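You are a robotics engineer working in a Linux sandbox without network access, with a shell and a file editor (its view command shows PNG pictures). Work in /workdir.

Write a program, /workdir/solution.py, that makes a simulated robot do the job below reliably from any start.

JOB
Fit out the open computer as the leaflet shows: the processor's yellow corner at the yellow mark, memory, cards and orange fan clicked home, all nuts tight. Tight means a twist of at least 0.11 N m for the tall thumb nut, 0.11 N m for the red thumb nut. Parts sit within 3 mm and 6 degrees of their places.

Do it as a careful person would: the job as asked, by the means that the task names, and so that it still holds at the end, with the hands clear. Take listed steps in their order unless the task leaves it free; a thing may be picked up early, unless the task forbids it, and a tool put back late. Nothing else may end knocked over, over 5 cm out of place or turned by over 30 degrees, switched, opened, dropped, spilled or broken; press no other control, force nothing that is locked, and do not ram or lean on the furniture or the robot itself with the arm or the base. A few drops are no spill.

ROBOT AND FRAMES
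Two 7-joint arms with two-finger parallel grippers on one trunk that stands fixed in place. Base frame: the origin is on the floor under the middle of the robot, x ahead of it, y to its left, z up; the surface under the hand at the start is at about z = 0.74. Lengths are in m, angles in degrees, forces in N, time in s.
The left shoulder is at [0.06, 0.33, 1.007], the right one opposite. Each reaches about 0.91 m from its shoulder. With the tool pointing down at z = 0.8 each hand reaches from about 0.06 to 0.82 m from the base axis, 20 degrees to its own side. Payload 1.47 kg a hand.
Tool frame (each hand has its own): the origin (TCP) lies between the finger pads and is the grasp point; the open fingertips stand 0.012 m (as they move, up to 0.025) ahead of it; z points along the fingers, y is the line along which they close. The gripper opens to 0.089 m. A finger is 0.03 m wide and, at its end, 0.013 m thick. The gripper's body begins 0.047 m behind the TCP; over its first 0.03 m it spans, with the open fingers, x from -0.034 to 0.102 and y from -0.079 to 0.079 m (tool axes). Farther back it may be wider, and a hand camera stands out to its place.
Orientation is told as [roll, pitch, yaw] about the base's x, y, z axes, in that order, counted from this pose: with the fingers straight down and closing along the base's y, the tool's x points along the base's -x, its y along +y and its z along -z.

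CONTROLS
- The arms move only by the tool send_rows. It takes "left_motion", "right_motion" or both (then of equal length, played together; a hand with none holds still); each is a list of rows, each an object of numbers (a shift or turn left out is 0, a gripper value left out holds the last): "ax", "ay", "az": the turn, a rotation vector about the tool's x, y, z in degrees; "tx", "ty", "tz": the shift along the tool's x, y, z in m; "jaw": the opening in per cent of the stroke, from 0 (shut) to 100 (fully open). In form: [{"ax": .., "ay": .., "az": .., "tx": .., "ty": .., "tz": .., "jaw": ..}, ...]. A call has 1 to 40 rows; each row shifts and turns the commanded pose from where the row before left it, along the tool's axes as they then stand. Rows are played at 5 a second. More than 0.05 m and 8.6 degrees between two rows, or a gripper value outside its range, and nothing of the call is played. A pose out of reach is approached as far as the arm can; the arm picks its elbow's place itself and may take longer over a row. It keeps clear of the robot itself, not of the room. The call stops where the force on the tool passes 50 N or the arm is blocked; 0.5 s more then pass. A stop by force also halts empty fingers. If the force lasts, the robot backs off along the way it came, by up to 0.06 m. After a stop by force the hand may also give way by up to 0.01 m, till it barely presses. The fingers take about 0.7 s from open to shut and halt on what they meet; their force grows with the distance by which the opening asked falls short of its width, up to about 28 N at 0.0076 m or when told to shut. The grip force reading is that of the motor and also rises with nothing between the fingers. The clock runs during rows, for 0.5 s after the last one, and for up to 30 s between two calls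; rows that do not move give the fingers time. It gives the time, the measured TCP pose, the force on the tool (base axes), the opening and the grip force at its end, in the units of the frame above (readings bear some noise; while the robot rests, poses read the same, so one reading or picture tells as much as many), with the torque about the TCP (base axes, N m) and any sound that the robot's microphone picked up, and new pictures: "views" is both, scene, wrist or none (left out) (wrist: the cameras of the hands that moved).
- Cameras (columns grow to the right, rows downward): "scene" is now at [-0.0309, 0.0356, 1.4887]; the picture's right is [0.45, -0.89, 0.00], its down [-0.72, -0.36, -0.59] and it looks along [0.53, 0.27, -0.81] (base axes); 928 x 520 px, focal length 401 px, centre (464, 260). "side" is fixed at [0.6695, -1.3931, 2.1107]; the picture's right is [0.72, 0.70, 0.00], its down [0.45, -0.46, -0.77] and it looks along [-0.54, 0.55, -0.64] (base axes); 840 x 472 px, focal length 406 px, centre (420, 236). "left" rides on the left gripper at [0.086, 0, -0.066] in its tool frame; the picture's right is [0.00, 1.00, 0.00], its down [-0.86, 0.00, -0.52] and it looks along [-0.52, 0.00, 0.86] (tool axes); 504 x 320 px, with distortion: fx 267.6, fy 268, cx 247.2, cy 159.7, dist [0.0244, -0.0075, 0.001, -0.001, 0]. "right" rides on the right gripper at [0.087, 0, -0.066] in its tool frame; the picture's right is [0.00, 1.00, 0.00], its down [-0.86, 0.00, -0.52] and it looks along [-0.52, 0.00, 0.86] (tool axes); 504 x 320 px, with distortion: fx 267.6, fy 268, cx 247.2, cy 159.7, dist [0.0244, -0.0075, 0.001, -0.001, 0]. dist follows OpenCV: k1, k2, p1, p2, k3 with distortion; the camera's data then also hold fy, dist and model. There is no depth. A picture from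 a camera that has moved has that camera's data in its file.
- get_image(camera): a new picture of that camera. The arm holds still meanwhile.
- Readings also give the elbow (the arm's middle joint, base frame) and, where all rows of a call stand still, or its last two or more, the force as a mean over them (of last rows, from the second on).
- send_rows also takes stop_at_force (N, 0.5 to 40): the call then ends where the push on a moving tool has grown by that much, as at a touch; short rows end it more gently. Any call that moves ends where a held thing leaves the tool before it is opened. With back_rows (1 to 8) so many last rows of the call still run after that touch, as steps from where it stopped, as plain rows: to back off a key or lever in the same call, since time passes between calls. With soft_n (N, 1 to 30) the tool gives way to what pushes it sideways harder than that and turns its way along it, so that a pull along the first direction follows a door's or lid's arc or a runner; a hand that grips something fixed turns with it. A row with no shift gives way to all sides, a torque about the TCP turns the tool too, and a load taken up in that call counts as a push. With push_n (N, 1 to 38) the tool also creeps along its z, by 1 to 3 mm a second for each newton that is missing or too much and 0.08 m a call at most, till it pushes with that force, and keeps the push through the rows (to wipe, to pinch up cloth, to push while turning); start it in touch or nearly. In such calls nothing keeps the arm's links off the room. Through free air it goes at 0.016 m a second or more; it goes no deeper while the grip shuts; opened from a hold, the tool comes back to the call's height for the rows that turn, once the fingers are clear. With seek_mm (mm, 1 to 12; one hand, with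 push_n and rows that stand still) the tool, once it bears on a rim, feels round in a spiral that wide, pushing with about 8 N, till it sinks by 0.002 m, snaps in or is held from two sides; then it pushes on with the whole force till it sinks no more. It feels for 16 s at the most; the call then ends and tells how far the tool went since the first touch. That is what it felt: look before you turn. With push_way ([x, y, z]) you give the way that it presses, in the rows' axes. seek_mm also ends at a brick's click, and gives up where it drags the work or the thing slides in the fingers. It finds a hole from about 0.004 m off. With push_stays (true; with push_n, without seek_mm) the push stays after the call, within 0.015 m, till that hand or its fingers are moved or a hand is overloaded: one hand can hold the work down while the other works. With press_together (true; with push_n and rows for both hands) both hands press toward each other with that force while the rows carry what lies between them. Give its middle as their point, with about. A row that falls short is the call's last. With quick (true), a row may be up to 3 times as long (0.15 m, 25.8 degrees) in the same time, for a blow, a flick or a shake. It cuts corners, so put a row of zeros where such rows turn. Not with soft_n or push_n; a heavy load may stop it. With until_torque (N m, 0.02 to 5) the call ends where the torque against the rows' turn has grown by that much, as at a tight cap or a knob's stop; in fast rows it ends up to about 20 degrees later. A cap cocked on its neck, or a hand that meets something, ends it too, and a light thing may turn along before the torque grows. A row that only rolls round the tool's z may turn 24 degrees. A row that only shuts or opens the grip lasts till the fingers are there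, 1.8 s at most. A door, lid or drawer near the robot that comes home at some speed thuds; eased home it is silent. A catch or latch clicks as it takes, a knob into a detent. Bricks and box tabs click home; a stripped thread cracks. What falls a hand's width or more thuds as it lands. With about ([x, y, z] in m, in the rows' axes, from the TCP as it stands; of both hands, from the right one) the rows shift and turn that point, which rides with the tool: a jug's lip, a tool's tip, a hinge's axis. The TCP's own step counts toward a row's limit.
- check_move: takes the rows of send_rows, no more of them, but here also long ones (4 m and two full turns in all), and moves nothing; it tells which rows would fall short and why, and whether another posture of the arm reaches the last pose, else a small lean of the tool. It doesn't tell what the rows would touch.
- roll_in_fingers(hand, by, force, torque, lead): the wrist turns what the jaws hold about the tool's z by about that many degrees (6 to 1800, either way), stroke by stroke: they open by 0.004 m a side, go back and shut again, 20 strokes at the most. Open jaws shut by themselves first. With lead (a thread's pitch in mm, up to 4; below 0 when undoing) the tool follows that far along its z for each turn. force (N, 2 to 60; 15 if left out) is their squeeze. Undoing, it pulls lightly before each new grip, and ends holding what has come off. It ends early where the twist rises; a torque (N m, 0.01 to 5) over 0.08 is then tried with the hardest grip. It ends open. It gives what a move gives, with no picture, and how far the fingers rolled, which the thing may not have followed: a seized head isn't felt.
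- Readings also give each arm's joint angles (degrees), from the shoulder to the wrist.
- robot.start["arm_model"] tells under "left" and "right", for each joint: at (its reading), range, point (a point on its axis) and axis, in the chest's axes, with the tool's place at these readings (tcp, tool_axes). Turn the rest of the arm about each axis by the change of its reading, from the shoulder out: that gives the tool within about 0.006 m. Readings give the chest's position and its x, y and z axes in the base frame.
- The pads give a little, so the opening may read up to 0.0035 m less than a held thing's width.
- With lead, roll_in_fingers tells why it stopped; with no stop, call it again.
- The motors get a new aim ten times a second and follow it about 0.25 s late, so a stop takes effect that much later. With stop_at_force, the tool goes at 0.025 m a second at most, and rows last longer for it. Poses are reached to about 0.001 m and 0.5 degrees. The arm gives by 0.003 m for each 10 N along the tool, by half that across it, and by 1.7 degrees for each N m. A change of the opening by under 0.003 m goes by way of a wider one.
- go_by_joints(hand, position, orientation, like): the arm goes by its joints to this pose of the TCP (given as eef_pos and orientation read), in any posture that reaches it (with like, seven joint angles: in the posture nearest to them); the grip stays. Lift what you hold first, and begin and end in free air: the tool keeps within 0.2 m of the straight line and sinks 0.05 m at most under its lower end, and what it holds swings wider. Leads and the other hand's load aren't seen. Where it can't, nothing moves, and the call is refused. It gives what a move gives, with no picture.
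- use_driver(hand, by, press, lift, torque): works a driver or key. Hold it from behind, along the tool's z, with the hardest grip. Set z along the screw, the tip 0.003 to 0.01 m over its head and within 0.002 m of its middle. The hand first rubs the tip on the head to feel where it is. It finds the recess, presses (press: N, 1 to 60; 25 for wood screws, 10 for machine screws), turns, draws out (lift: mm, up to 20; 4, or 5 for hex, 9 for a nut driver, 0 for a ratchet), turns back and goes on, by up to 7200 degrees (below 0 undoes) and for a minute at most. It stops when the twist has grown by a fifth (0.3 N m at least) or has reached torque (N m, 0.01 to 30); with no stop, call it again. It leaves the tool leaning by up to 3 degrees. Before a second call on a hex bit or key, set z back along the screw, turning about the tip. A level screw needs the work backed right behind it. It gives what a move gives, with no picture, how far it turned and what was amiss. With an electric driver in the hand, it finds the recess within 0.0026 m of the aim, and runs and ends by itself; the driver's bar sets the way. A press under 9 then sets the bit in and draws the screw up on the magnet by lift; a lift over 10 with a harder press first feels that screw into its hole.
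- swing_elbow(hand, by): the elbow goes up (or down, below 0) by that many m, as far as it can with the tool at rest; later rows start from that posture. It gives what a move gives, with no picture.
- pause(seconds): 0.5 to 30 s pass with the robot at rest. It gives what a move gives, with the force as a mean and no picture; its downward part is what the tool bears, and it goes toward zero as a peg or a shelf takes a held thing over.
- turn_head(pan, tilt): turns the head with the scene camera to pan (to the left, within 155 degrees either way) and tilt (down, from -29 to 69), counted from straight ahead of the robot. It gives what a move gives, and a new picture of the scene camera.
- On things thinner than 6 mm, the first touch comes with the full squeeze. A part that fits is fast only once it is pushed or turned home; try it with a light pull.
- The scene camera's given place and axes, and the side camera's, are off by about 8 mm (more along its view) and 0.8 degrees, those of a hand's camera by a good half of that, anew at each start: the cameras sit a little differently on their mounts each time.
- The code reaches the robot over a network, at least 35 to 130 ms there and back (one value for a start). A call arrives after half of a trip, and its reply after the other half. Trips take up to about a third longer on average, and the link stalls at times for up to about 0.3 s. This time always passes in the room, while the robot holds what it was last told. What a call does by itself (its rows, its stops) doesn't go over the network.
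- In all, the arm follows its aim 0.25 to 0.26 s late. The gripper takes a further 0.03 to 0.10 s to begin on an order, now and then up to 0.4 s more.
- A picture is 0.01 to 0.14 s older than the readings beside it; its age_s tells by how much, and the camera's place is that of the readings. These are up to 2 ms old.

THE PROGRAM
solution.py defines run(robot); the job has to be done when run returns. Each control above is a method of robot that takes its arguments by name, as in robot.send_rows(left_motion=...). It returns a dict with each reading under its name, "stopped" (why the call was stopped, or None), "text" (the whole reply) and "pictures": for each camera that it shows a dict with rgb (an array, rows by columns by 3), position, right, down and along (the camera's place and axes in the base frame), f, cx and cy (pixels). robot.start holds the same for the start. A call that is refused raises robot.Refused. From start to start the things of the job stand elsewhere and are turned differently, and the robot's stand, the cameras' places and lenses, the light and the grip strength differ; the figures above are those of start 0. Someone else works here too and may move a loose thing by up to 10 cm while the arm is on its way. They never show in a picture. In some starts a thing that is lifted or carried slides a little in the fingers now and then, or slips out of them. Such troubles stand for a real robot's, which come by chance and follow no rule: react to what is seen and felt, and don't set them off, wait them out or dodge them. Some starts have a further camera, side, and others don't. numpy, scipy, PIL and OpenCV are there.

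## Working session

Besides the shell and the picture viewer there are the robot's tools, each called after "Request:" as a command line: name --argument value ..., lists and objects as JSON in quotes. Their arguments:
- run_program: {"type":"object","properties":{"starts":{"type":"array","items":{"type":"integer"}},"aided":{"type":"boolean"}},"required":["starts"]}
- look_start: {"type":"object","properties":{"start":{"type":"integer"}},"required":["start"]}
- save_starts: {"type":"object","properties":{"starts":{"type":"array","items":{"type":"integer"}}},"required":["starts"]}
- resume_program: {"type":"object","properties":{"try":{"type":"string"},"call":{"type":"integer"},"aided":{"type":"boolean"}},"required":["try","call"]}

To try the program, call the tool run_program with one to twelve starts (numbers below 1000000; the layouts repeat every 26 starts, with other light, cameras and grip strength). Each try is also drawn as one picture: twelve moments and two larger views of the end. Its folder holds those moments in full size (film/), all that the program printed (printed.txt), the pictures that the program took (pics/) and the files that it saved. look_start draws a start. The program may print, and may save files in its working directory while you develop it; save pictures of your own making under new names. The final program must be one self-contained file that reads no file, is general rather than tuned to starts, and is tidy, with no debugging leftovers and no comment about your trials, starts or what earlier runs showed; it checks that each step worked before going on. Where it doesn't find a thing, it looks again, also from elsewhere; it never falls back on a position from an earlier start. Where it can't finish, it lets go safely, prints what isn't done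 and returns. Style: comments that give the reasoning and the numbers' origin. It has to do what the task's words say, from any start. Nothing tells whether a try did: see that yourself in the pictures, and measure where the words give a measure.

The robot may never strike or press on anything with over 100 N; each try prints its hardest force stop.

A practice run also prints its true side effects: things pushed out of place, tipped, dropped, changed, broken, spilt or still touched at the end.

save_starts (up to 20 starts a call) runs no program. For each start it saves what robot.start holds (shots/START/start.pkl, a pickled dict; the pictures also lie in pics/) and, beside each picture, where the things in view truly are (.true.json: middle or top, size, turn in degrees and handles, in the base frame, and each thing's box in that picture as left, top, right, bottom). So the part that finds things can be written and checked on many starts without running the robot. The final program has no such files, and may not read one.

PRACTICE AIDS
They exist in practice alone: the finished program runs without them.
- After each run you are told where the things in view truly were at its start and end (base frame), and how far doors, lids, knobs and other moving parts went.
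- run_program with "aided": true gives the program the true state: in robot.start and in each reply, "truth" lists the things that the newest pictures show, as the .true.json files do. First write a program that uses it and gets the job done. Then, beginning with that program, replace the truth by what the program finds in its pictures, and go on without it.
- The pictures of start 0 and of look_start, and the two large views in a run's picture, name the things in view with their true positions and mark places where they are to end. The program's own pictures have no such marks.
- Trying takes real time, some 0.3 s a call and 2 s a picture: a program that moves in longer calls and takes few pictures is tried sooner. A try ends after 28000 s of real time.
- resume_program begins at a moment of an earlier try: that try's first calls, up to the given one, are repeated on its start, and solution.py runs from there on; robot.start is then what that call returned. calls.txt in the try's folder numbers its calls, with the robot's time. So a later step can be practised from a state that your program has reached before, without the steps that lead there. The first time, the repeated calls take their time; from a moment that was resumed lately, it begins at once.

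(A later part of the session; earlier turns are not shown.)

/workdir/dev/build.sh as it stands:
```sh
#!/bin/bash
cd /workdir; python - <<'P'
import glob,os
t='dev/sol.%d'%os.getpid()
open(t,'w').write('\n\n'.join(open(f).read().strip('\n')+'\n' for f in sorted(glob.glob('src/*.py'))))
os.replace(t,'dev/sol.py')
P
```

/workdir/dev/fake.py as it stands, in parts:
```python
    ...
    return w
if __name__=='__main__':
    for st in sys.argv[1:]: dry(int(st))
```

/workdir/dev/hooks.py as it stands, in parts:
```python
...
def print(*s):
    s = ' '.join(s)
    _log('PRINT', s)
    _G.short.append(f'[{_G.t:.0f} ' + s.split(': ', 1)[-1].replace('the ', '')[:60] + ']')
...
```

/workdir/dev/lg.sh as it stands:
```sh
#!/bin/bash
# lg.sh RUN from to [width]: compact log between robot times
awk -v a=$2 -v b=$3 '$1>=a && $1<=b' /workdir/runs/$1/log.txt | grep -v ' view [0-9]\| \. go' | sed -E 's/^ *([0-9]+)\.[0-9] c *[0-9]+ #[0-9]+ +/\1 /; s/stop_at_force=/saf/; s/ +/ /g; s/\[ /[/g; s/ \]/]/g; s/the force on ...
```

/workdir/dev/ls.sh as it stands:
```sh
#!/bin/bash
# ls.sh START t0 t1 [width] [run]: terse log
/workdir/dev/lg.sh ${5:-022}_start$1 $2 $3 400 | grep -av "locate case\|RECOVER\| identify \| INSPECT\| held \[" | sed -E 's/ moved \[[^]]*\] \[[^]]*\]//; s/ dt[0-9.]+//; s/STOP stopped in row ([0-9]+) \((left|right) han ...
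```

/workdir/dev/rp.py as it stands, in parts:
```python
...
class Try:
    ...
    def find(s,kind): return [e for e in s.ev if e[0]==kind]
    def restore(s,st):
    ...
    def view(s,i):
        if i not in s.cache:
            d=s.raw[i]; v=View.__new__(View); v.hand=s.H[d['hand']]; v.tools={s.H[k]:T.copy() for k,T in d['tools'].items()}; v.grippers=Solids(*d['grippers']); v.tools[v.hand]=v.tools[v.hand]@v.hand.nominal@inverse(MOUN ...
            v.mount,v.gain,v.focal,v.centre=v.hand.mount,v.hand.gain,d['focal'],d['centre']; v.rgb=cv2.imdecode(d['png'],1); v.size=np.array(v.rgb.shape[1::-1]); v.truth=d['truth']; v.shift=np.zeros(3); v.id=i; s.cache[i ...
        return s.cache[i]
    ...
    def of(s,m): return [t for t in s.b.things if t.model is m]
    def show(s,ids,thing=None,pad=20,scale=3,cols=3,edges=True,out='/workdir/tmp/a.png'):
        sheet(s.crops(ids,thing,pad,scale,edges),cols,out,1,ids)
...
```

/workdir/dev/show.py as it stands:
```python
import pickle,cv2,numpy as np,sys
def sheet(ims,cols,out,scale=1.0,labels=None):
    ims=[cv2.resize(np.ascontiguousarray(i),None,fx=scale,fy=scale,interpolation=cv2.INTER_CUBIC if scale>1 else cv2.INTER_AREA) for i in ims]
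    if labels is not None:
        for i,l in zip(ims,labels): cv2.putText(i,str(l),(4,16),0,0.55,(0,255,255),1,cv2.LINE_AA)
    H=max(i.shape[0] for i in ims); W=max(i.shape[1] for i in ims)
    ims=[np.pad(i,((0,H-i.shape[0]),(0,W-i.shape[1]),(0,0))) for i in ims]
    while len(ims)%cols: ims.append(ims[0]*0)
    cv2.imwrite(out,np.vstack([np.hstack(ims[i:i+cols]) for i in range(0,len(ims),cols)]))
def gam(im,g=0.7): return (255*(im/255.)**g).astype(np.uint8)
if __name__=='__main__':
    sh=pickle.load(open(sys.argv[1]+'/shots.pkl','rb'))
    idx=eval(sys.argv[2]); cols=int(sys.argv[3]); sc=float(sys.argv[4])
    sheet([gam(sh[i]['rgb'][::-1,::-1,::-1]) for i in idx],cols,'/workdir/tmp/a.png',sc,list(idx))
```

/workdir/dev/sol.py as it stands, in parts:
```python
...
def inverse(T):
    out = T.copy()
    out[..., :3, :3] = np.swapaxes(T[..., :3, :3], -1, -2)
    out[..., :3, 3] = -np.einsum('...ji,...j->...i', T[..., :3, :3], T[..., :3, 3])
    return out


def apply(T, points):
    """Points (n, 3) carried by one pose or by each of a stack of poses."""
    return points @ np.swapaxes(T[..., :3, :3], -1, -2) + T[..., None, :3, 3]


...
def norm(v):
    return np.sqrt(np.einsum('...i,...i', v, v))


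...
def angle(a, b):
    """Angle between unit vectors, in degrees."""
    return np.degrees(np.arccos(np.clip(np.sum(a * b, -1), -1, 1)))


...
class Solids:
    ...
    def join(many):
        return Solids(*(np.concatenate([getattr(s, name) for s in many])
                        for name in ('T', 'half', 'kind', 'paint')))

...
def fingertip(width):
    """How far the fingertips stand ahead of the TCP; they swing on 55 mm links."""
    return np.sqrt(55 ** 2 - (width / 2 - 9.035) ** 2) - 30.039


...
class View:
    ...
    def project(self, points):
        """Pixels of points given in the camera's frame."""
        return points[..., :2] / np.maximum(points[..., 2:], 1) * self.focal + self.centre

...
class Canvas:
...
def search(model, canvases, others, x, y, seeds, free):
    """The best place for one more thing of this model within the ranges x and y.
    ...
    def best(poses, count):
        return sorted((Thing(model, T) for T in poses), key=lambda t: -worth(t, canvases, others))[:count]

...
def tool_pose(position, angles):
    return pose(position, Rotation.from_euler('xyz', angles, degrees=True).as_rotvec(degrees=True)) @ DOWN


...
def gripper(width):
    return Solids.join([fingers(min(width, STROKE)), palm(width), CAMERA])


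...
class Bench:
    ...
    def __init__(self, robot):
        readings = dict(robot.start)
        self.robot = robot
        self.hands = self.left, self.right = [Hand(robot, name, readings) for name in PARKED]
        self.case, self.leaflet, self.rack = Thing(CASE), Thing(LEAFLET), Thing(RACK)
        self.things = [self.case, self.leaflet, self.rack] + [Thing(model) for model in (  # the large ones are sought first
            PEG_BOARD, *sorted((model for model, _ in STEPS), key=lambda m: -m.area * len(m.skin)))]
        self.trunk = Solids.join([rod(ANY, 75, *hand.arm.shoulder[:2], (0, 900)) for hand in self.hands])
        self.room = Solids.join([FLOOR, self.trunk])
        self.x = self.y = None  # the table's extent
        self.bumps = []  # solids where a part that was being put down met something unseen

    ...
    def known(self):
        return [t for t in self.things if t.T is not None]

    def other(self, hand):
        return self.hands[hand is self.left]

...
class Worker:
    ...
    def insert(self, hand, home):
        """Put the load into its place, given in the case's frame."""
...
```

```bash
cd /workdir && grep -a "locate_held" runs/032_start407/log.txt | cut -c1-110; sed -n 1,60p dev/off.py | head -90; cat src/30_views.py
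```

```text
1062.3 c 288 #350      locate_held network card held [114] met 72 of 60 moved [-0.   0.  -0.3] [0.  0.1 0. ] e
1066.9 c 288 #352      locate_held network card held [114, 115] met 75 of 72 moved [-0.   0.  -0.3] [ 0.   0.1
1182.5 c 321 #393      locate_held graphics card held [125] met 60 of 50 moved [ 0.  0. -0.] [-0.  -0.2  0. ] 
1187.1 c 321 #395      locate_held graphics card held [125, 126] met 68 of 73 moved [ 0.  0. -0.] [-0.  -0.2  
1502.9 c 353 #534      locate_held disk drive held [165, 166, 167] met 37 37 62 62 31 61 60 62 61 of 289 moved
1551.7 c 356 #551      locate_held disk drive held [170, 171, 172] met 41 41 50 50 55 50 54 50 49 of 305 moved
"""offline helpers: load recorded shots as Views"""
import sys,pickle,time; sys.path.insert(0,'/workdir/dev')
import os; os.system('/workdir/dev/build.sh')
from sol import *
import sol
from show import sheet,gam
np.set_printoptions(precision=2,suppress=True,linewidth=160)
def tool_of(p,o):
    T=pose(np.array(p)*1e3); T[:3,:3]=Rotation.from_euler('xyz',o,degrees=True).as_matrix()@np.diag([-1.,1,-1]); return T
def cam_of(p):
    M=np.array([p['right'],p['down'],p['along']]).T; U,S,V=np.linalg.svd(M); T=pose(np.array(p['position'])*1e3); T[:3,:3]=U@V; return T
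def load(run):
    sh=pickle.load(open(f'/workdir/runs/{run}/shots.pkl','rb')); views=[]; mounts={}
    for p in sh:
        l=p.get('last'); h=p['hand']
        if l: tools={k:tool_of(l[k+'_eef_pos'],l[k+'_orientation']) for k in('left','right')}; w={k:l[k+'_width']*1e3 for k in tools}
        else: tools={h:tool_of(p['tcp'],p['ori'])}; w={h:p['width']*1e3}
        if h not in mounts: mounts[h]=inverse(tools[h])@cam_of(p)
        g=[]
        for k in tools:
            g+=[fingers(w[k]).at(tools[k]),palm(w[k]).at(tools[k])]+([CAMERA.at(tools[k])] if k!=h else [])
        g=Solids.join(g); g.half=g.half+1
        v=View(p,h,tools,g,mounts[h]); v.tag=p['tag']; v.truth=p['truth'] or []; v.raw=p; views.append(v)
    return views,mounts
MODELS={m.name:m for m in vars(sol).values() if isinstance(m,Model)}
def truth_list(views):
    out=[]
    for v in views:
        for t in v.truth:
            if not any(o['name']==t['name'] and np.linalg.norm(np.subtract(o['centre'],t['centre']))<0.006 for o in out): out.append(t)
    return out
def from_truth(t):
    n=t['name']; c=np.array(t['centre'])*1e3
    if n=='open computer case': return Thing(CASE,pose((c[0],c[1],740),Z*t['yaw']))
    if n not in MODELS: return None
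    return Thing(MODELS[n],pose(c,Z*(t['yaw']+(90 if n=='clamp bar' else 0))))
def overlay(view,things,show=None,scale=2,crop=None,edges=True):
    im=cv2.resize(gam(view.rgb[...,::-1]),None,fx=scale,fy=scale,interpolation=cv2.INTER_CUBIC)
    things=[t for t in things if t.T is not None]
    solids,owner=view.scene(things)
    if edges:
        W,H=view.size*scale
        x0,y0,x1,y1=(0,0,W,H) if crop is None else np.array(crop)*scale
        g=np.stack(np.meshgrid(np.arange(x0,x1),np.arange(y0,y1)),-1); px=((g+0.5)/scale-0.5).reshape(-1,2)
        idx=np.concatenate([cast(view.rays(px[i:i+20000]),solids)[1] for i in range(0,len(px),20000)]).reshape(g.shape[:2])
        e=np.zeros(idx.shape,bool); e[:-1]|=idx[1:]!=idx[:-1]; e[:,:-1]|=idx[:,1:]!=idx[:,:-1]
        e&=(g.sum(-1)//2)%2==0
        im=im[y0:y1,x0:x1].copy(); im[e]=(255,0,255)
    elif crop is not None:
        x0,y0,x1,y1=np.array(crop)*scale; im=im[y0:y1,x0:x1]
    return np.ascontiguousarray(im[::-1,::-1])
def crop_of(view,thing,pad=12):
    px=view.project(apply(inverse(view.camera)@thing.place(view.tools),thing.model.corners))
    lo=np.clip(px.min(0)-pad,0,view.size-2).astype(int); hi=np.clip(px.max(0)+pad,lo+2,view.size).astype(int)
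    return (*lo,*hi)
def prep(st,run='016'):
    views,mounts=load(f'{run}_start{st}')
    for h in mounts:
        vs=[v for v in views if v.hand==h]; g=balance(vs[:3])
        for v in vs: v.gain=g.copy()
# --------------------------------------------------------------------- seeing

class Thing:
    """A model and where it is: in the base frame or, while a hand holds it, in that tool's."""

    def __init__(self, model, T=None):
        self.model, self.T, self.hand = model, T, None
        self.seat = None  # its pose in the case's frame, once it is built in
        self.last = None  # where it was before it was lost
        self.sure = False  # whether its pose is good enough to grip it by
        self.fast = False  # whether it has clicked home or has caught its thread
        self.views = []  # the close views by which it was last measured
        self.failed = []  # hands and grips that came to nothing

    def lose(self):
        self.last, self.T, self.seat, self.sure, self.views = self.T, None, None, False, []

    def place(self, tools):
        return self.T if self.hand is None else tools[self.hand] @ self.T


def solids_of(things):
    """The solids of those things that lie in a known place."""
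    return Solids.join([t.model.solids.at(t.T) for t in things if t.T is not None and t.hand is None])


class View:
    """One picture of a hand camera, freed of distortion, with both tools as they then stood."""

    def __init__(self, picture, hand, tools, grippers, mount):
        self.hand, self.tools, self.grippers, self.mount = hand, tools, grippers, mount
        self.focal = np.array([picture['f'], picture['fy']])
        self.centre = np.array([picture['cx'], picture['cy']])
        K = np.diag([*self.focal, 1.0])
        K[:2, 2] = self.centre
        self.size = np.array(picture['rgb'].shape[1::-1])
        maps = cv2.initUndistortRectifyMap(K, np.array(picture['dist']), None, K, tuple(self.size), cv2.CV_32FC1)
        self.rgb = cv2.remap(np.ascontiguousarray(picture['rgb']), *maps, cv2.INTER_CUBIC,
                             borderMode=cv2.BORDER_REPLICATE)
        self.gain = np.ones(3)
        self.shift = np.zeros(3)  # what fits have added to the tool's position as it was read

    @property
    def camera(self):
        return self.tools[self.hand] @ self.mount

    def project(self, points):
        """Pixels of points given in the camera's frame."""
        return points[..., :2] / np.maximum(points[..., 2:], 1) * self.focal + self.centre

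    def inside(self, pixels, border=0):
        room = np.minimum(pixels, self.size - 1 - pixels) - border
        return np.minimum(room[..., 0], room[..., 1]) >= 0

    def may_show(self, middle, radius):
        """Whether a ball in the camera's frame reaches into the picture."""
        slack = radius * self.focal[0] / np.maximum(middle[..., 2:], 1)
        return (middle[..., 2] > 20) & self.inside(self.project(middle), -slack)

    def scene(self, things):
        """The solids of the things and grippers in the camera's frame, and whose each one is."""
        many = [t.model.solids.at(t.place(self.tools)) for t in things] + [self.grippers]
        return Solids.join(many).at(inverse(self.camera)), np.repeat(range(len(many)), list(map(len, many)))

    def rays(self, pixels):
        return np.column_stack([(pixels - self.centre) / self.focal, np.ones(len(pixels))])

    def render(self, pixels, solids):
        """Depth, index and shade of the solid at each pixel."""
        rays, back = self.rays(pixels), inverse(solids.T)
        depth, hit = cast(rays, solids)
        p = (np.einsum('nij,nj->ni', back[hit, :3, :3], rays * depth[:, None]) + back[hit, :3, 3]) / solids.half[hit]
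        normal = p * ((np.abs(p) > 0.999) | ((solids.kind[hit] == ROD) & (np.abs(p[:, 2]) < 0.999))[:, None] * (X + Y > 0))
        up = np.einsum('ni,ni->n', normal, (back[:, :3, :3] @ self.camera[2, :3])[hit])
        return depth, hit, np.where(hit < 0, ANY, solids.paint[hit] + (up < 0.55))

    def grid(self, step):
        """Every step-th pixel: its place and its colour as the camera gave it."""
        pixels = np.stack(np.meshgrid(*(np.arange(0, n, step) for n in self.size)), -1)
        return pixels.reshape(-1, 2), self.rgb[::step, ::step].reshape(-1, 3).astype(float)


def balance(views):
    """Gains that give the table its standard colour: it is the commonest blue-grey ahead of the robot."""
    found = [CLOTH_COLOUR[None]]
    for view in views:
        pixels, colours = view.grid(4)
        rays = view.rays(pixels) @ view.camera[:3, :3].T
        spots = view.camera[:3, 3] + rays * (TABLE - view.camera[2, 3]) / np.minimum(rays[:, 2:], -1e-3)
        f = features(colours)
        found.append(colours[(np.abs(spots[:, :2] - (600, 330)) < (200, 430)).all(1)
                             & (np.abs(f - (-0.18, 0.08, 4.7)) < (0.15, 0.14, 0.9)).all(1)])
    found = np.vstack(found)
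    tint = features(found)[:, :2]
    return CLOTH_COLOUR / np.median(found[norm(tint - np.median(tint, 0)) < 0.04], 0)
```

```bash
cd /workdir && cat > /tmp/e1.py <<'E'
import sys; sys.path.insert(0,'/workdir/dev')
from rp import *
t=Try('032_start407')
e=[x for x in t.find('locate_held') if 165 in x[2]][0]; t.restore(e[-1])
ims=[]
for i in (165,166,167,170,171,172):
    v=t.view(i); other=t.b.other(v.hand); T=v.tools[other]
    cam=inverse(T)@v.camera
    print(i,'cam in tool',cam[:3,3].round())
    # rectify on the tool's x=0 (front face) plane
    s=5; ys=np.arange(-80,80,1/s); zs=np.arange(-110,30,1/s)
    g=np.stack(np.meshgrid(ys,zs),-1); x0=8*np.sign(cam[0,3])
    P=np.concatenate([np.full(g.shape[:2]+(1,),x0),g],-1).reshape(-1,3)
    px=v.project(apply(inverse(cam),P)).reshape(*g.shape[:2],2).astype(np.float32)
    im=cv2.remap(gam(v.rgb[...,::-1]),px[...,0],px[...,1],cv2.INTER_CUBIC)
    im=np.clip(im.astype(float)*1.8,0,255).astype(np.uint8)
    for y in range(-80,81,20): cv2.line(im,(int((y+80)*s),0),(int((y+80)*s),700),(0,255,255),1)
    for z in range(-100,31,20): cv2.line(im,(0,int((z+110)*s)),(800,int((z+110)*s)),(0,255,255),1)
    ims.append((abs(cam[1,3])/abs(cam[0,3]),im))
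ims.sort(key=lambda a:a[0])
cv2.imwrite('tmp/a.png',np.hstack([ims[0][1],ims[1][1]]))
print([round(a[0],2) for a in ims])
E
python3 /tmp/e1.py
```

```text
165 cam in tool [-217.  -98.    5.]
166 cam in tool [-203.  129.   64.]
167 cam in tool [-235.    9.   84.]
170 cam in tool [-236.    1.  -11.]
171 cam in tool [-214.  121.   43.]
172 cam in tool [-141. -179.  -57.]
[np.float64(0.0), np.float64(0.04), np.float64(0.45), np.float64(0.57), np.float64(0.64), np.float64(1.27)]
```

View /workdir/tmp/a.png

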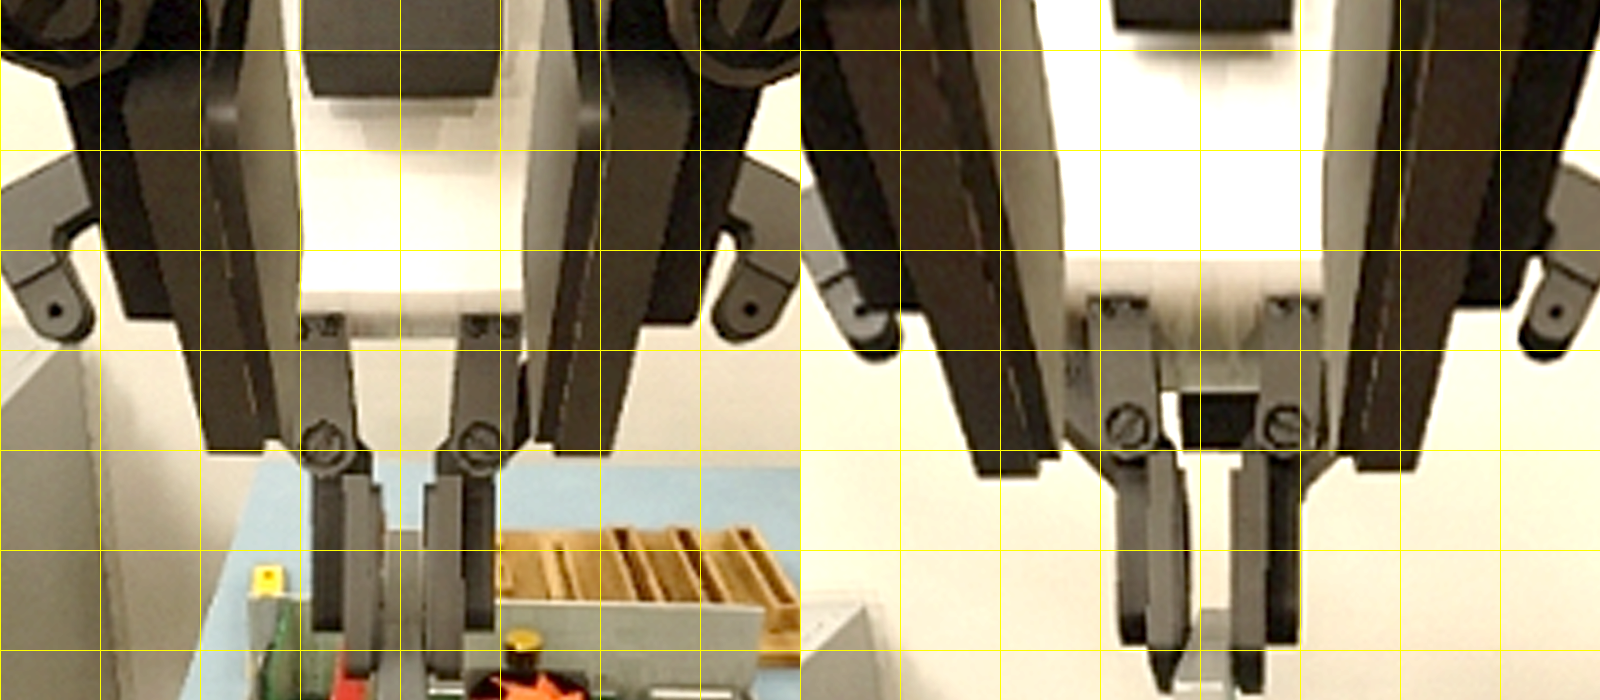

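```bash
cd /workdir && cat > /tmp/e1.py <<'E'
import sys; sys.path.insert(0,'/workdir/dev')
from rp import *
t=Try('032_start407')
e=[x for x in t.find('locate_held') if 165 in x[2]][0]; t.restore(e[-1])
ims=[cv2.resize(gam(t.view(i).rgb[...,::-1]),None,fx=1.5,fy=1.5,interpolation=cv2.INTER_CUBIC)[::-1,::-1] for i in (170,165,166,172)]
cv2.imwrite('tmp/a.png',np.vstack([np.hstack(ims[:2]),np.hstack(ims[2:])]))
E
python3 /tmp/e1.py
```

```text
(no output)
```

View /workdir/tmp/a.png

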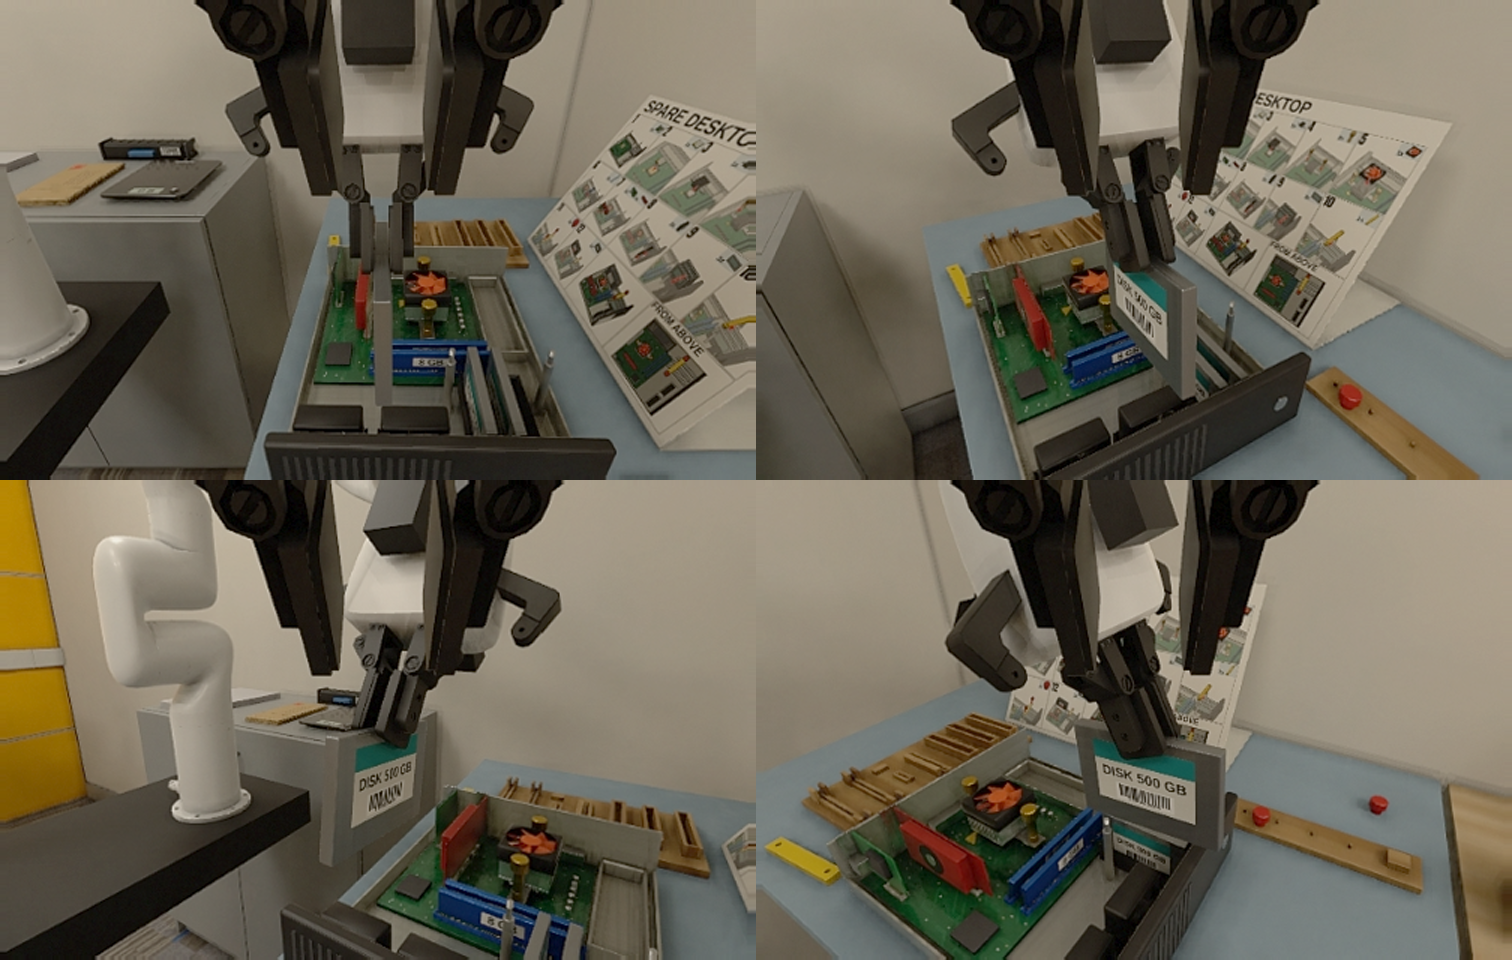

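```bash
cd /workdir && cat > /tmp/e1.py <<'E'
import sys; sys.path.insert(0,'/workdir/dev')
from rp import *
ims=[]
for run in sorted(glob.glob('runs/032_start*')):
    t=Try(run[5:]); best=[]
    for e in t.find('locate_held'):
        t.restore(e[-1])
        for i in e[2]:
            v=t.view(i); other=t.b.other(v.hand); cam=inverse(v.tools[other])@v.camera
            k=abs(cam[1,3])/abs(cam[0,3])
            if other.width<45 and k<0.45: best.append((k,i,other.width,other.name,v,cam))
    for k,i,w,n,v,cam in sorted(best,key=lambda b:b[0])[:1]:
        print(run,i,round(k,2),w,n,cam[:3,3].round())
        s=2.5; ys=np.arange(-100,100,1/s); zs=np.arange(-110,30,1/s)
        g=np.stack(np.meshgrid(ys,zs),-1); x0=8*np.sign(cam[0,3])
        P=np.concatenate([np.full(g.shape[:2]+(1,),x0),g],-1).reshape(-1,3)
        px=v.project(apply(inverse(cam),P)).reshape(*g.shape[:2],2).astype(np.float32)
        im=cv2.remap(gam(v.rgb[...,::-1]),px[...,0],px[...,1],cv2.INTER_CUBIC)
        im=np.clip(im.astype(float)*1.5,0,255).astype(np.uint8)
        for y in range(-80,81,20): cv2.line(im,(int((y+100)*s),0),(int((y+100)*s),700),(0,255,255),1)
        for z in range(-100,31,20): cv2.line(im,(0,int((z+110)*s)),(800,int((z+110)*s)),(0,255,255),1)
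        cv2.putText(im,f'{run[-3:]} w{w:.0f}',(5,340),0,0.7,(0,0,255),2); ims.append(im)
    del t
while len(ims)%3: ims.append(ims[0]*0)
cv2.imwrite('tmp/a.png',np.vstack([np.hstack(ims[k:k+3]) for k in range(0,min(len(ims),9),3)]))
E
python3 /tmp/e1.py
```

```text
runs/032_start394 230 0.23 21.8 right [132.  30. 229.]
runs/032_start407 170 0.0 9.6 left [-236.    1.  -11.]
runs/032_start414 93 0.3 10.5 right [-130.   39.  248.]
```

View /workdir/tmp/a.png

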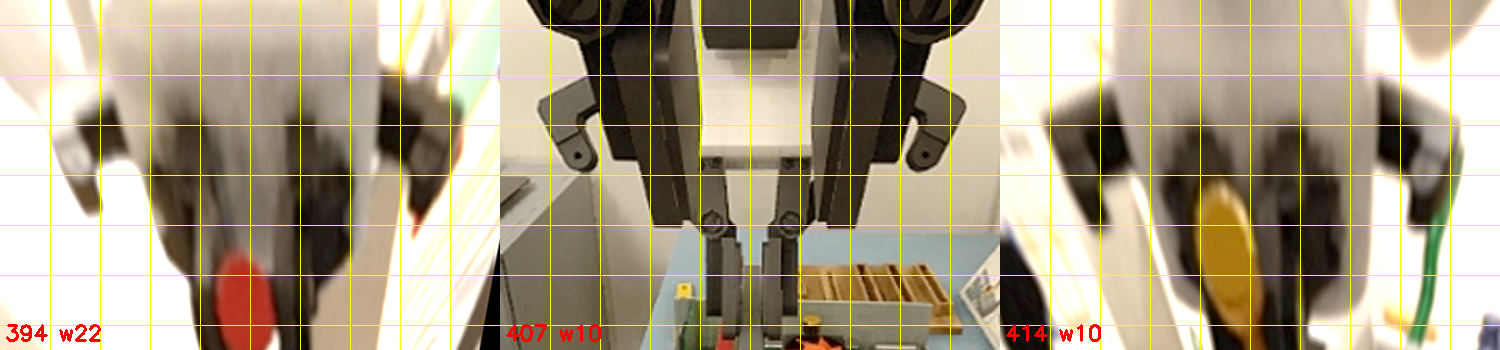

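```bash
cd /workdir && cat > dev/touches.py <<'E'
"""unexpected touches: nearest obstacle points in the tool frame"""
import sys; sys.path.insert(0,'/workdir/dev'); sys.path.insert(0,'/tmp')
from rp import *
import re
def parse(l):
    m=re.match(r'\s*([\d.]+) c\s*\d+ #(\d+)\s+\. (\w\w) (\w) (\d*) *(\[[^\]]*\])? *(\[[^\]]*\])? *(.*?)-> \[([^\]]*)\] \[([^\]]*)\] F \[([^\]]*)\] w([\d.]+) dt([\d.]+) (STOP)?(.*)',l)
    if not m: return
    f=lambda s: np.array(s.strip('[]').replace(',',' ').split(),float) if s else None
    return dict(t=float(m[1]),n=int(m[2]),c=m[3],h=m[4],rows=m[5],d=f(m[6]),jaw=m[7],what=m[8],p=f(m[9]),o=f(m[10]),F=f(m[11]),w=float(m[12]),dt=float(m[13]),stop=bool(m[14]),text=m[15])
def sdist(P,S):
    p=np.abs(apply(inverse(S.T),P))-S.half[:,None]
    return (norm(np.maximum(p,0))+np.minimum(p.max(-1),0))
if __name__=='__main__':
  for run in sorted(sum((glob.glob(f'runs/{r}*') for r in sys.argv[1:]),[])):
    if not os.path.exists(run+'/rec.pkl'): continue
    lines=open(run+'/log.txt',errors='ignore').read().split('\n'); t=None; last=None
    for l in lines:
        c=parse(l)
        if c: last=c
        if 'PRINT' in l and re.search('met some|caught|was stopped',l):
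            t=t or Try(run[5:]); c=last
            sts=[e[-1] for e in t.ev if e[0]!='view' and e[-1]['calls']<=c['n']]
            t.restore(sts[-1]); T=tool_pose(c['p'],c['o']); G=gripper(c['w']); out=[]
            for th in t.b.known[1:]:
                if th.hand: continue
                P=apply(inverse(T)@th.T,th.model.edge_point); d=sdist(P,G); k=np.unravel_index(d.argmin(),d.shape)
                if d.min()<14: out.append((d.min(),f"{th.model.name[:7]} {d.min():.0f} s{k[0]} x{P[k[1],0]:.0f} t{abs(P[k[1],1])-c['w']/2:.0f} d{fingertip(c['w'])-P[k[1],2]:.0f}"))
            print(run[5:].replace('_start',':'),int(c['t']),l.split('PRINT ')[1].replace('the ','').replace('something','s.')[:44],f"w{c['w']:.0f} z{c['p'][2]:.0f} tilt{angle(T[:3,2],-Z):.0f} |",'; '.join(o[1] for o in sorted(out)[:3]))
E
python3 dev/touches.py 027 032 2>&1 | grep -v "032:414 1[2-5]"
```

```text
027:368 509 processor: fingers met s. before they were r w54 z772 tilt0 | case fa 4 s7 x15 t33 d49; process 11 s0 x-16 t-7 d-9; power s 14 s9 x50 t-2 d68
027:368 552 processor: fingers met s. before they were r w50 z773 tilt0 | case fa 6 s7 x14 t34 d49; process 10 s0 x-14 t-8 d-6; power s 13 s9 x49 t0 d68
027:371 335 memory stick: fingers met s. before they wer w18 z796 tilt0 | network -1 s6 x-11 t25 d36; memory  6 s0 x-13 t-6 d7; rack 13 s0 x16 t-4 d-12
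027:371 381 memory stick: fingers caught on s. as they l w12 z805 tilt15 | memory  -0 s5 x2 t12 d6; case 11 s3 x2 t41 d52
027:371 452 graphics card: graphics card met s. above it w15 z867 tilt0 | 
027:376 1122 memory stick: fingers met s. before they wer w18 z797 tilt0 | network -1 s6 x-11 t24 d36; memory  5 s0 x-13 t-5 d6; rack 14 s0 x-11 t-4 d-13
027:376 1149 memory stick: fingers met s. before they wer w15 z799 tilt15 | network -1 s2 x3 t24 d36; memory  3 s4 x13 t-3 d8; rack 12 s4 x22 t-1 d-11
027:380 1109 network card: network card met s. above its  w8 z871 tilt30 | 
027:385 1200 graphics card: graphics card met s. above it w15 z868 tilt0 | 
032:392 1098 memory stick: fingers met s. before they wer w12 z799 tilt1 | memory  3 s4 x-15 t-3 d10; network 4 s6 x-11 t29 d33
032:392 1122 memory stick: fingers met s. before they wer w12 z799 tilt15 | memory  2 s4 x-13 t-2 d0; network 3 s2 x4 t29 d35; rack 13 s0 x16 t-1 d-13
032:392 1147 memory stick: fingers met s. before they wer w12 z800 tilt15 | memory  2 s0 x-1 t-2 d1; network 3 s6 x-1 t28 d33; case 12 s12 x123 t16 d94
032:410 1009 memory stick: fingers met s. before they wer w12 z798 tilt1 | memory  2 s0 x14 t-2 d5; network 2 s6 x-10 t28 d36
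032:410 1035 memory stick: fingers met s. before they wer w12 z799 tilt15 | memory  3 s4 x-8 t-3 d0; network 3 s2 x3 t29 d36; rack 13 s0 x22 t-1 d-11
032:410 1084 memory stick: fingers caught on s. as they l w11 z803 tilt15 | memory  -0 s5 x3 t12 d10; tall th 9 s6 x-8 t35 d37; case 11 s3 x2 t41 d54
032:412 1044 network card: fingers met s. before they wer w14 z816 tilt24 | network 2 s4 x14 t-2 d4; disk dr 3 s2 x-2 t29 d35; disk dr 13 s1 x18 t22 d3
032:412 1069 network card: fingers met s. before they wer w14 z815 tilt23 | network 2 s4 x6 t-2 d1; disk dr 5 s6 x-5 t30 d34
032:413 1039 memory stick: fingers met s. before they wer w12 z798 tilt0 | memory  1 s4 x13 t-1 d4; network 1 s2 x12 t27 d34
032:413 1068 memory stick: fingers met s. before they wer w12 z799 tilt15 | memory  2 s0 x-12 t-2 d-0; network 3 s2 x5 t29 d35; rack 12 s0 x17 t-0 d-12
032:413 1119 memory stick: fingers caught on s. as they l w11 z804 tilt15 | memory  -1 s5 x2 t11 d9; tall th 8 s6 x-8 t34 d35; case 12 s3 x1 t42 d54
032:414 365 heat sink: heat sink met s. above its place w54 z822 tilt0 | 
```

```bash
cd /workdir && for s in 409 414; do n=$(grep -an "stops so far: 1" runs/032_start$s/log.txt | head -1 | cut -d: -f1); sed -n "$((n-12)),$((n+5))p" runs/032_start$s/log.txt | grep -av "search\| view " | sed -E 's/ +/ /g; s/ moved \[[^]]*\] \[[^]]*\]//; s/c ?[0-9]+ #[0-9]+//' | cut -c1-330; echo; done; dev/ls.sh 385 1190 1204 200 027; sed -n '/__main__/,$p' dev/fake.py
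```

```text
 189.1  locate processor [33, 34] met 79 57 78 of 343 err [-0.4 0.2 0.2] yaw 123/123 tilt 15/16
 194.9  . se l 22 [-0. -0. 52.7] stop_at_force=4 -> [ 560.2 -117.6 766.2] [ 0. -15.1 32.7] F [-0.2 0.3 0.3] w53.9 dt5.8 STOP stopped in row 22 (left hand): the force on the tool changed by as much as was asked; the commanded pose now lies on the row's line, as far along as the tool got
 197.1  . se l 7 [0. 0. 0.] [0.0] push_n=3 -> [ 560.1 -117.6 766.9] [ 0. -15.1 32.7] F [ 1.2 -1.1 3. ] w37.7 dt2.2 
 202.7  . se l 13 [ -32.4 0. -120.2] stop_at_force=16 -> [ 559.3 -116.5 889.9] [ 0.1 -15.1 32.7] F [-0.3 -0.2 -0.7] w37.7 dt5.6 
 202.7  I0
 205.3  . go l -> [425.3 317.2 886.8] [ 0. 0. 179.] F [ 0.4 0.2 -0.7] w37.7 dt2.6 
 205.3  locate case [35] met 67 66 of 875 err [ 0.8 -0.4 0. ] yaw -91/-91 tilt 0/0
 209.9  . se l 9 [ 0.3 -0.2 87. ] stop_at_force=4 -> [424.9 318.2 800.3] [ 0. -0.1 178.9] F [0.2 0.3 0.4] w37.7 dt4.6 
 209.9  locate case [35, 36] met 51 58 of 1608 err [ 0.5 -0.3 0. ] yaw -91/-91 tilt 0/0
 211.3  . se l 1 [-0.3 -0.1 8. ] stop_at_force=4 -> [425.7 319.6 793.7] [ 0. -0.1 178.9] F [ 0.7 0.5 -0.8] w37.7 dt1.4 
 214.1  . se l 16 [ 0. -0. 17.5] stop_at_force=4 -> [424.2 316.8 781.9] [ 0.1 0. 178.8] F [-0.7 -1.2 4.2] w4.9 dt2.8 STOP stops so far: 1, the hardest at 50 N | stopped in row 11 (left hand): the force on the tool passed its limit at 50 N (the readings are from after the stop); the commanded pose is now the measured one
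 214.1  PRINT processor: the processor slipped out of the fingers
 214.1  RECOVER
 219.0  . se l 11 [ 0. -0. -106.7] stop_at_force=16 -> [424.2 316.2 891. ] [ 0.1 0. 178.9] F [-0.9 -0.4 -0.5] w0.0 dt4.9 stops so far: 1, the hardest at 50 N
 219.0  INSPECT processor
 220.8  . go l -> [463. 243.8 965.7] [-20.3 9.7 178.2] F [-0.3 0.2 0. ] w0.0 dt1.8 stops so far: 1, the hardest at 50 N

 255.2  measure processor [35, 36, 37] met 87 84 72 63 87 84 90 91 88 of 194 err [0.2 0.8 0.2] yaw 90/90 tilt 0/0
 255.2  inspected processor True err [0.2 0.8 0.2] yaw 90/90 tilt 0/0
 255.2  PROC:L0
 255.2  grip [ 1. 0. 0. 0. 0. -1. 0. 0. 23.3] 38.0
 258.1  . se l 1 [0. 0. 0.] [54.0] -> [524. 78. 923.3] [ 0.1 -15.1 0.1] F [0.1 0.4 0.2] w54.0 dt2.9 
 259.6  . go l -> [592.2 83.1 885.7] [-0.1 -0.3 0. ] F [ 0.5 -0.3 1. ] w54.0 dt1.5 
 259.6  locate processor [38] met 89 89 89 90 of 242 err [0.1 0.5 0.2] yaw 90/90 tilt 0/0
 263.8  . se l 8 [ 0.1 -0.3 75.4] stop_at_force=4 -> [591.9 83.3 809.5] [-0.1 -0.3 0.1] F [-0.1 0.1 0.4] w54.0 dt4.2 
 263.8  locate processor [38, 39] met 66 88 86 86 of 318 err [0.1 0.7 0.2] yaw 90/90 tilt 0/0
 269.2  . se l 21 [-0. 0.1 52.1] stop_at_force=4 -> [593.8 83.1 762.2] [ 0. -0.2 0. ] F [-0.5 -0.2 1.1] w54.0 dt5.4 STOP stopped in row 21 (left hand): the force on the tool changed by as much as was asked; the commanded pose now lies on the row's line, as far along as the tool got
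 270.6  . se l 7 [0. 0. 0.] [0.0] push_n=3 -> [594. 81.9 767.6] [ 0. -0.4 0. ] F [-1.8 0.6 6. ] w32.6 dt1.4 STOP stops so far: 1, the hardest at 50 N | stopped in row 3 (left hand): the force on the tool passed its limit at 50 N (the readings are from after the stop); the commanded pose is now the measured one
 276.1  . se l 13 [ -0.9 0. -124.1] stop_at_force=16 -> [596. 81.2 886.4] [-0.1 -0.5 0. ] F [-0.2 0.4 -0.9] w32.6 dt5.5 stops so far: 1, the hardest at 50 N
 276.1  I0
 279.7  . go l -> [411.6 409.2 891.2] [ 0.2 -0.1 179.8] F [-0.3 -0.2 -0.8] w32.6 dt3.6 stops so far: 1, the hardest at 50 N
 279.7  locate case [40] met 53 59 of 981 err [ 0.8 -0.9 0. ] yaw -90/-90 tilt 0/0

1190 l 1 [0] -> [517 547 812] [0 0 -89] F [0 0 0] w14 
1195 l 12 [0 0 -111] saf16 -> [518 547 923] [0 0 -89] F [0 0 -1] w14 
1195 I0
1200 l 9 [1 0 86] saf4 -> [390 322 867] [0 0 -90] F [0 0 0] w14 row7 touch
1200 PRINT graphics card: the graphics card met something above its place
1203 l 6 [0 0 -56] saf16 -> [389 322 923] [0 0 -90] F [-1 0 -1] w14 
1203 HELD?
if __name__=='__main__':
    for st in sys.argv[1:]: dry(int(st))
```

```bash
cd /workdir && grep -a "passed its limit" runs/0[1-3]*/log.txt | sed -E 's/ +/ /g; s/c ?[0-9]+ #[0-9]+//; s/\[[^]]*\] F \[[^]]*\]//; s/stops so far.*stopped in//; s/: the force on the tool passed its limit//; s/\(the readings.*//; s/runs.//; s/.log.txt//' | cut -c1-170; grep -ac "\[0.0\] push_n=3" runs/0[23]*/log.txt | awk -F: '{s+=$2} END {print s, "thin grips"}'; cat dev/fake.py | sed -n 1,200p | cut -c1-200
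```

```text
032_start409: 214.1  . se l 16 [ 0. -0. 17.5] stop_at_force=4 -> [424.2 316.8 781.9]  w4.9 dt2.8 STOP  row 11 (left hand) at 50 N 
032_start414: 270.6  . se l 7 [0. 0. 0.] [0.0] push_n=3 -> [594. 81.9 767.6]  w32.6 dt1.4 STOP  row 3 (left hand) at 50 N 
62 thin grips
"""kinematic dry run of the worker on saved worlds (no vision)"""
import sys; sys.path.insert(0,'/workdir/dev')
from off import *
import traceback
START=pickle.load(open('/workdir/shots/0/start.pkl','rb')); START['arm_model']=pickle.load(open('/workdir/dev/arm0.pkl','rb'))
class Fake:
    class Refused(Exception): pass
    start=START
    def __init__(s): s.t=0; s.grip=0; s.cmd={}; s.q={}; s.w={}; s.gos=0; s.floor=None
    def reply(s,h,text=''):
        T=s.cmd[h]
        return {h+'_eef_pos':T[:3,3]/1000,h+'_orientation':Rotation.from_matrix((T@DOWN)[:3,:3]).as_euler('xyz',degrees=True),h+'_width':s.w.get(h,89)/1000,h+'_joint angles':s.q[h],'stopped':None,'tex
    def go_by_joints(s,hand,position,orientation,like):
        s.t+=np.abs(np.array(like)-s.hands[hand].joints).max()/55+1; s.gos+=1
        s.cmd[hand]=tool_pose(np.array(position)*1e3,orientation); s.q[hand]=np.array(like); return s.reply(hand)
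    def send_rows(s,left_motion=None,right_motion=None,**kw):
        h='left' if left_motion else 'right'; H=s.hands[h]; T=s.cmd.get(h,H.tool); s.q.setdefault(h,H.joints); rows=left_motion or right_motion
        assert len(rows)<=40
        stop=None
        for r in rows:
            t=np.array([r.get(k,0) for k in('tx','ty','tz')])*1e3; a=np.array([r.get(k,0) for k in('ax','ay','az')])
            assert norm(t)<50 and norm(a)<8.6,(t,a)
            T=T@pose(t,a); s.t+=max(0.2,norm(t)/25*('stop_at_force' in kw))
            if 'stop_at_force' in kw and s.floor is not None and (low:=fingers(H.width).at(T).corners()[...,2].min()-s.floor)<0: T=shifted(T,-low*Z); stop='touch'; break
            if 'jaw' in r: s.w[h]=r['jaw']*.89 or s.grip; s.t+=0.5
        s.t+=0.7; s.cmd[h]=T; q,st=H.arm.postures(T[None]); k=np.abs(q[0]-s.q[h])[:,:6].sum(1).argmin()
        if H.arm.excess(T)[0]>4 or (np.abs(q[0,k]-s.q[h]).max()>100 and 'push_n' not in kw): print('   !! rows',h,s.q[h].round(),q[0,k].round(),H.arm.excess(T)[0].round())
        s.q[h]=q[0,k]; return s.reply(h,'snap' if kw.get('push_n',0)>10 else '')|{'stopped':stop}
    def roll_in_fingers(s,hand,**kw): s.t+=56; return s.reply(hand,'rose to the torque')
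def world(st):
    d=pickle.load(open(f'/workdir/tmp/w{st}.pkl','rb')); c=d['table']
    return np.array([c.min(0),c.max(0)]).T[:2],[(MODELS[w[0]],w[1]) for w in d['W']]
def dry(st,only=None,verbose=False):
    r=Fake(); w=Worker(r); b=w.bench; r.hands={h.name:h for h in b.hands}; e=w.eyes; out=[]
    def survey():
        table,W=world(st); b.set_table(table)
        for m,T in W:
            t=next((t for t in b.things if t.model is m and t.T is None),None)
            if t and T is not None: t.T=T; freedom(t); t.T=upright(t); t.sure=True
    def look(h): r.t+=1.5
    def inspect(t):
        if t.T is None: raise Mishap('missing')
        e.look_round([t.T[:3,3]],230); t.sure=True
    def seated(t,v,home): t.T=min(b.case.T@home@KINDS[t.model].turns,key=lambda T:stray(t,T)); return 1
    def nut(t,v,home): t.T=b.case.T@home; t.seat=home
    e.inspect_held=lambda h:setattr(h.load,"sure",True); e.inspect_seated=lambda t,home:setattr(t,'sure',True); e.locate_seated=seated; e.locate_nut=nut
    w.start_nut=lambda *a:None; e.survey=survey; e.look=look; e.locate=lambda *a:None; e.inspect=inspect
    def wrap(name,f):
        g=getattr(w,name)
        def h(*a):
            out.append(f(*a))
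            if verbose: print(out[-1],round(time.process_time()-t0,1))
            return g(*a)
        setattr(w,name,h)
    tilt=lambda T:f'{angle(T[:3,2],-Z):.0f}'.replace('0','',1) if angle(T[:3,2],-Z)<0.5 else f'{angle(T[:3,2],-Z):.0f}'
    def tk(h,t,g): r.grip=g['width']; r.floor=max(TABLE,lowest(t.model,t.T)) if g['thin'] and not t.hand else None; return ('>' if t.hand else ' '+t.model.name.split()[0][:4]+':')+h.name[0].upper()+ti
    wrap('take',tk); wrap('put_down',lambda h,p:(setattr(r,'floor',None) or 'v')+tilt(p@inverse(h.load.T))); wrap('insert',lambda h,p:(setattr(r,'floor',None) or 'i')+tilt(b.case.T@p@inverse(h.load.T)
    sol.MISHAPS=3; sol.print=lambda s:out.append('['+s.split(': ')[-1][:40]+']') if 'in place' not in s and s.split(': ')[-1][:40] not in ''.join(out) else None
    t0=time.process_time()
    fp=w.fit_part
    def fit_part(m,home):
        n=len(out)
        try: return fp(m,home)
        except Mishap as e:
            out[n+7:]=[f' FAIL({m.name}) ']
            for h in b.hands:
                if h.load: h.let_go()
            t=next(t for t in b.things if t.model is m and t.seat is None); t.seat=home; b.carry_seated(); return t
    w.fit_part=fit_part
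    try:
        survey()
        for k in only or range(len(STEPS)): w.do(k)
    except Mishap as m: out.append(f'FAIL {m}')
    except Exception: out.append(' EXC '+' | '.join(traceback.format_exc().strip().split('\n')[-4:]))
    print(st,f'cpu {time.process_time()-t0:.0f} t {r.t:.0f} go {r.gos}',''.join(out)[:700],flush=True)
    return w
if __name__=='__main__':
    for st in sys.argv[1:]: dry(int(st))
```

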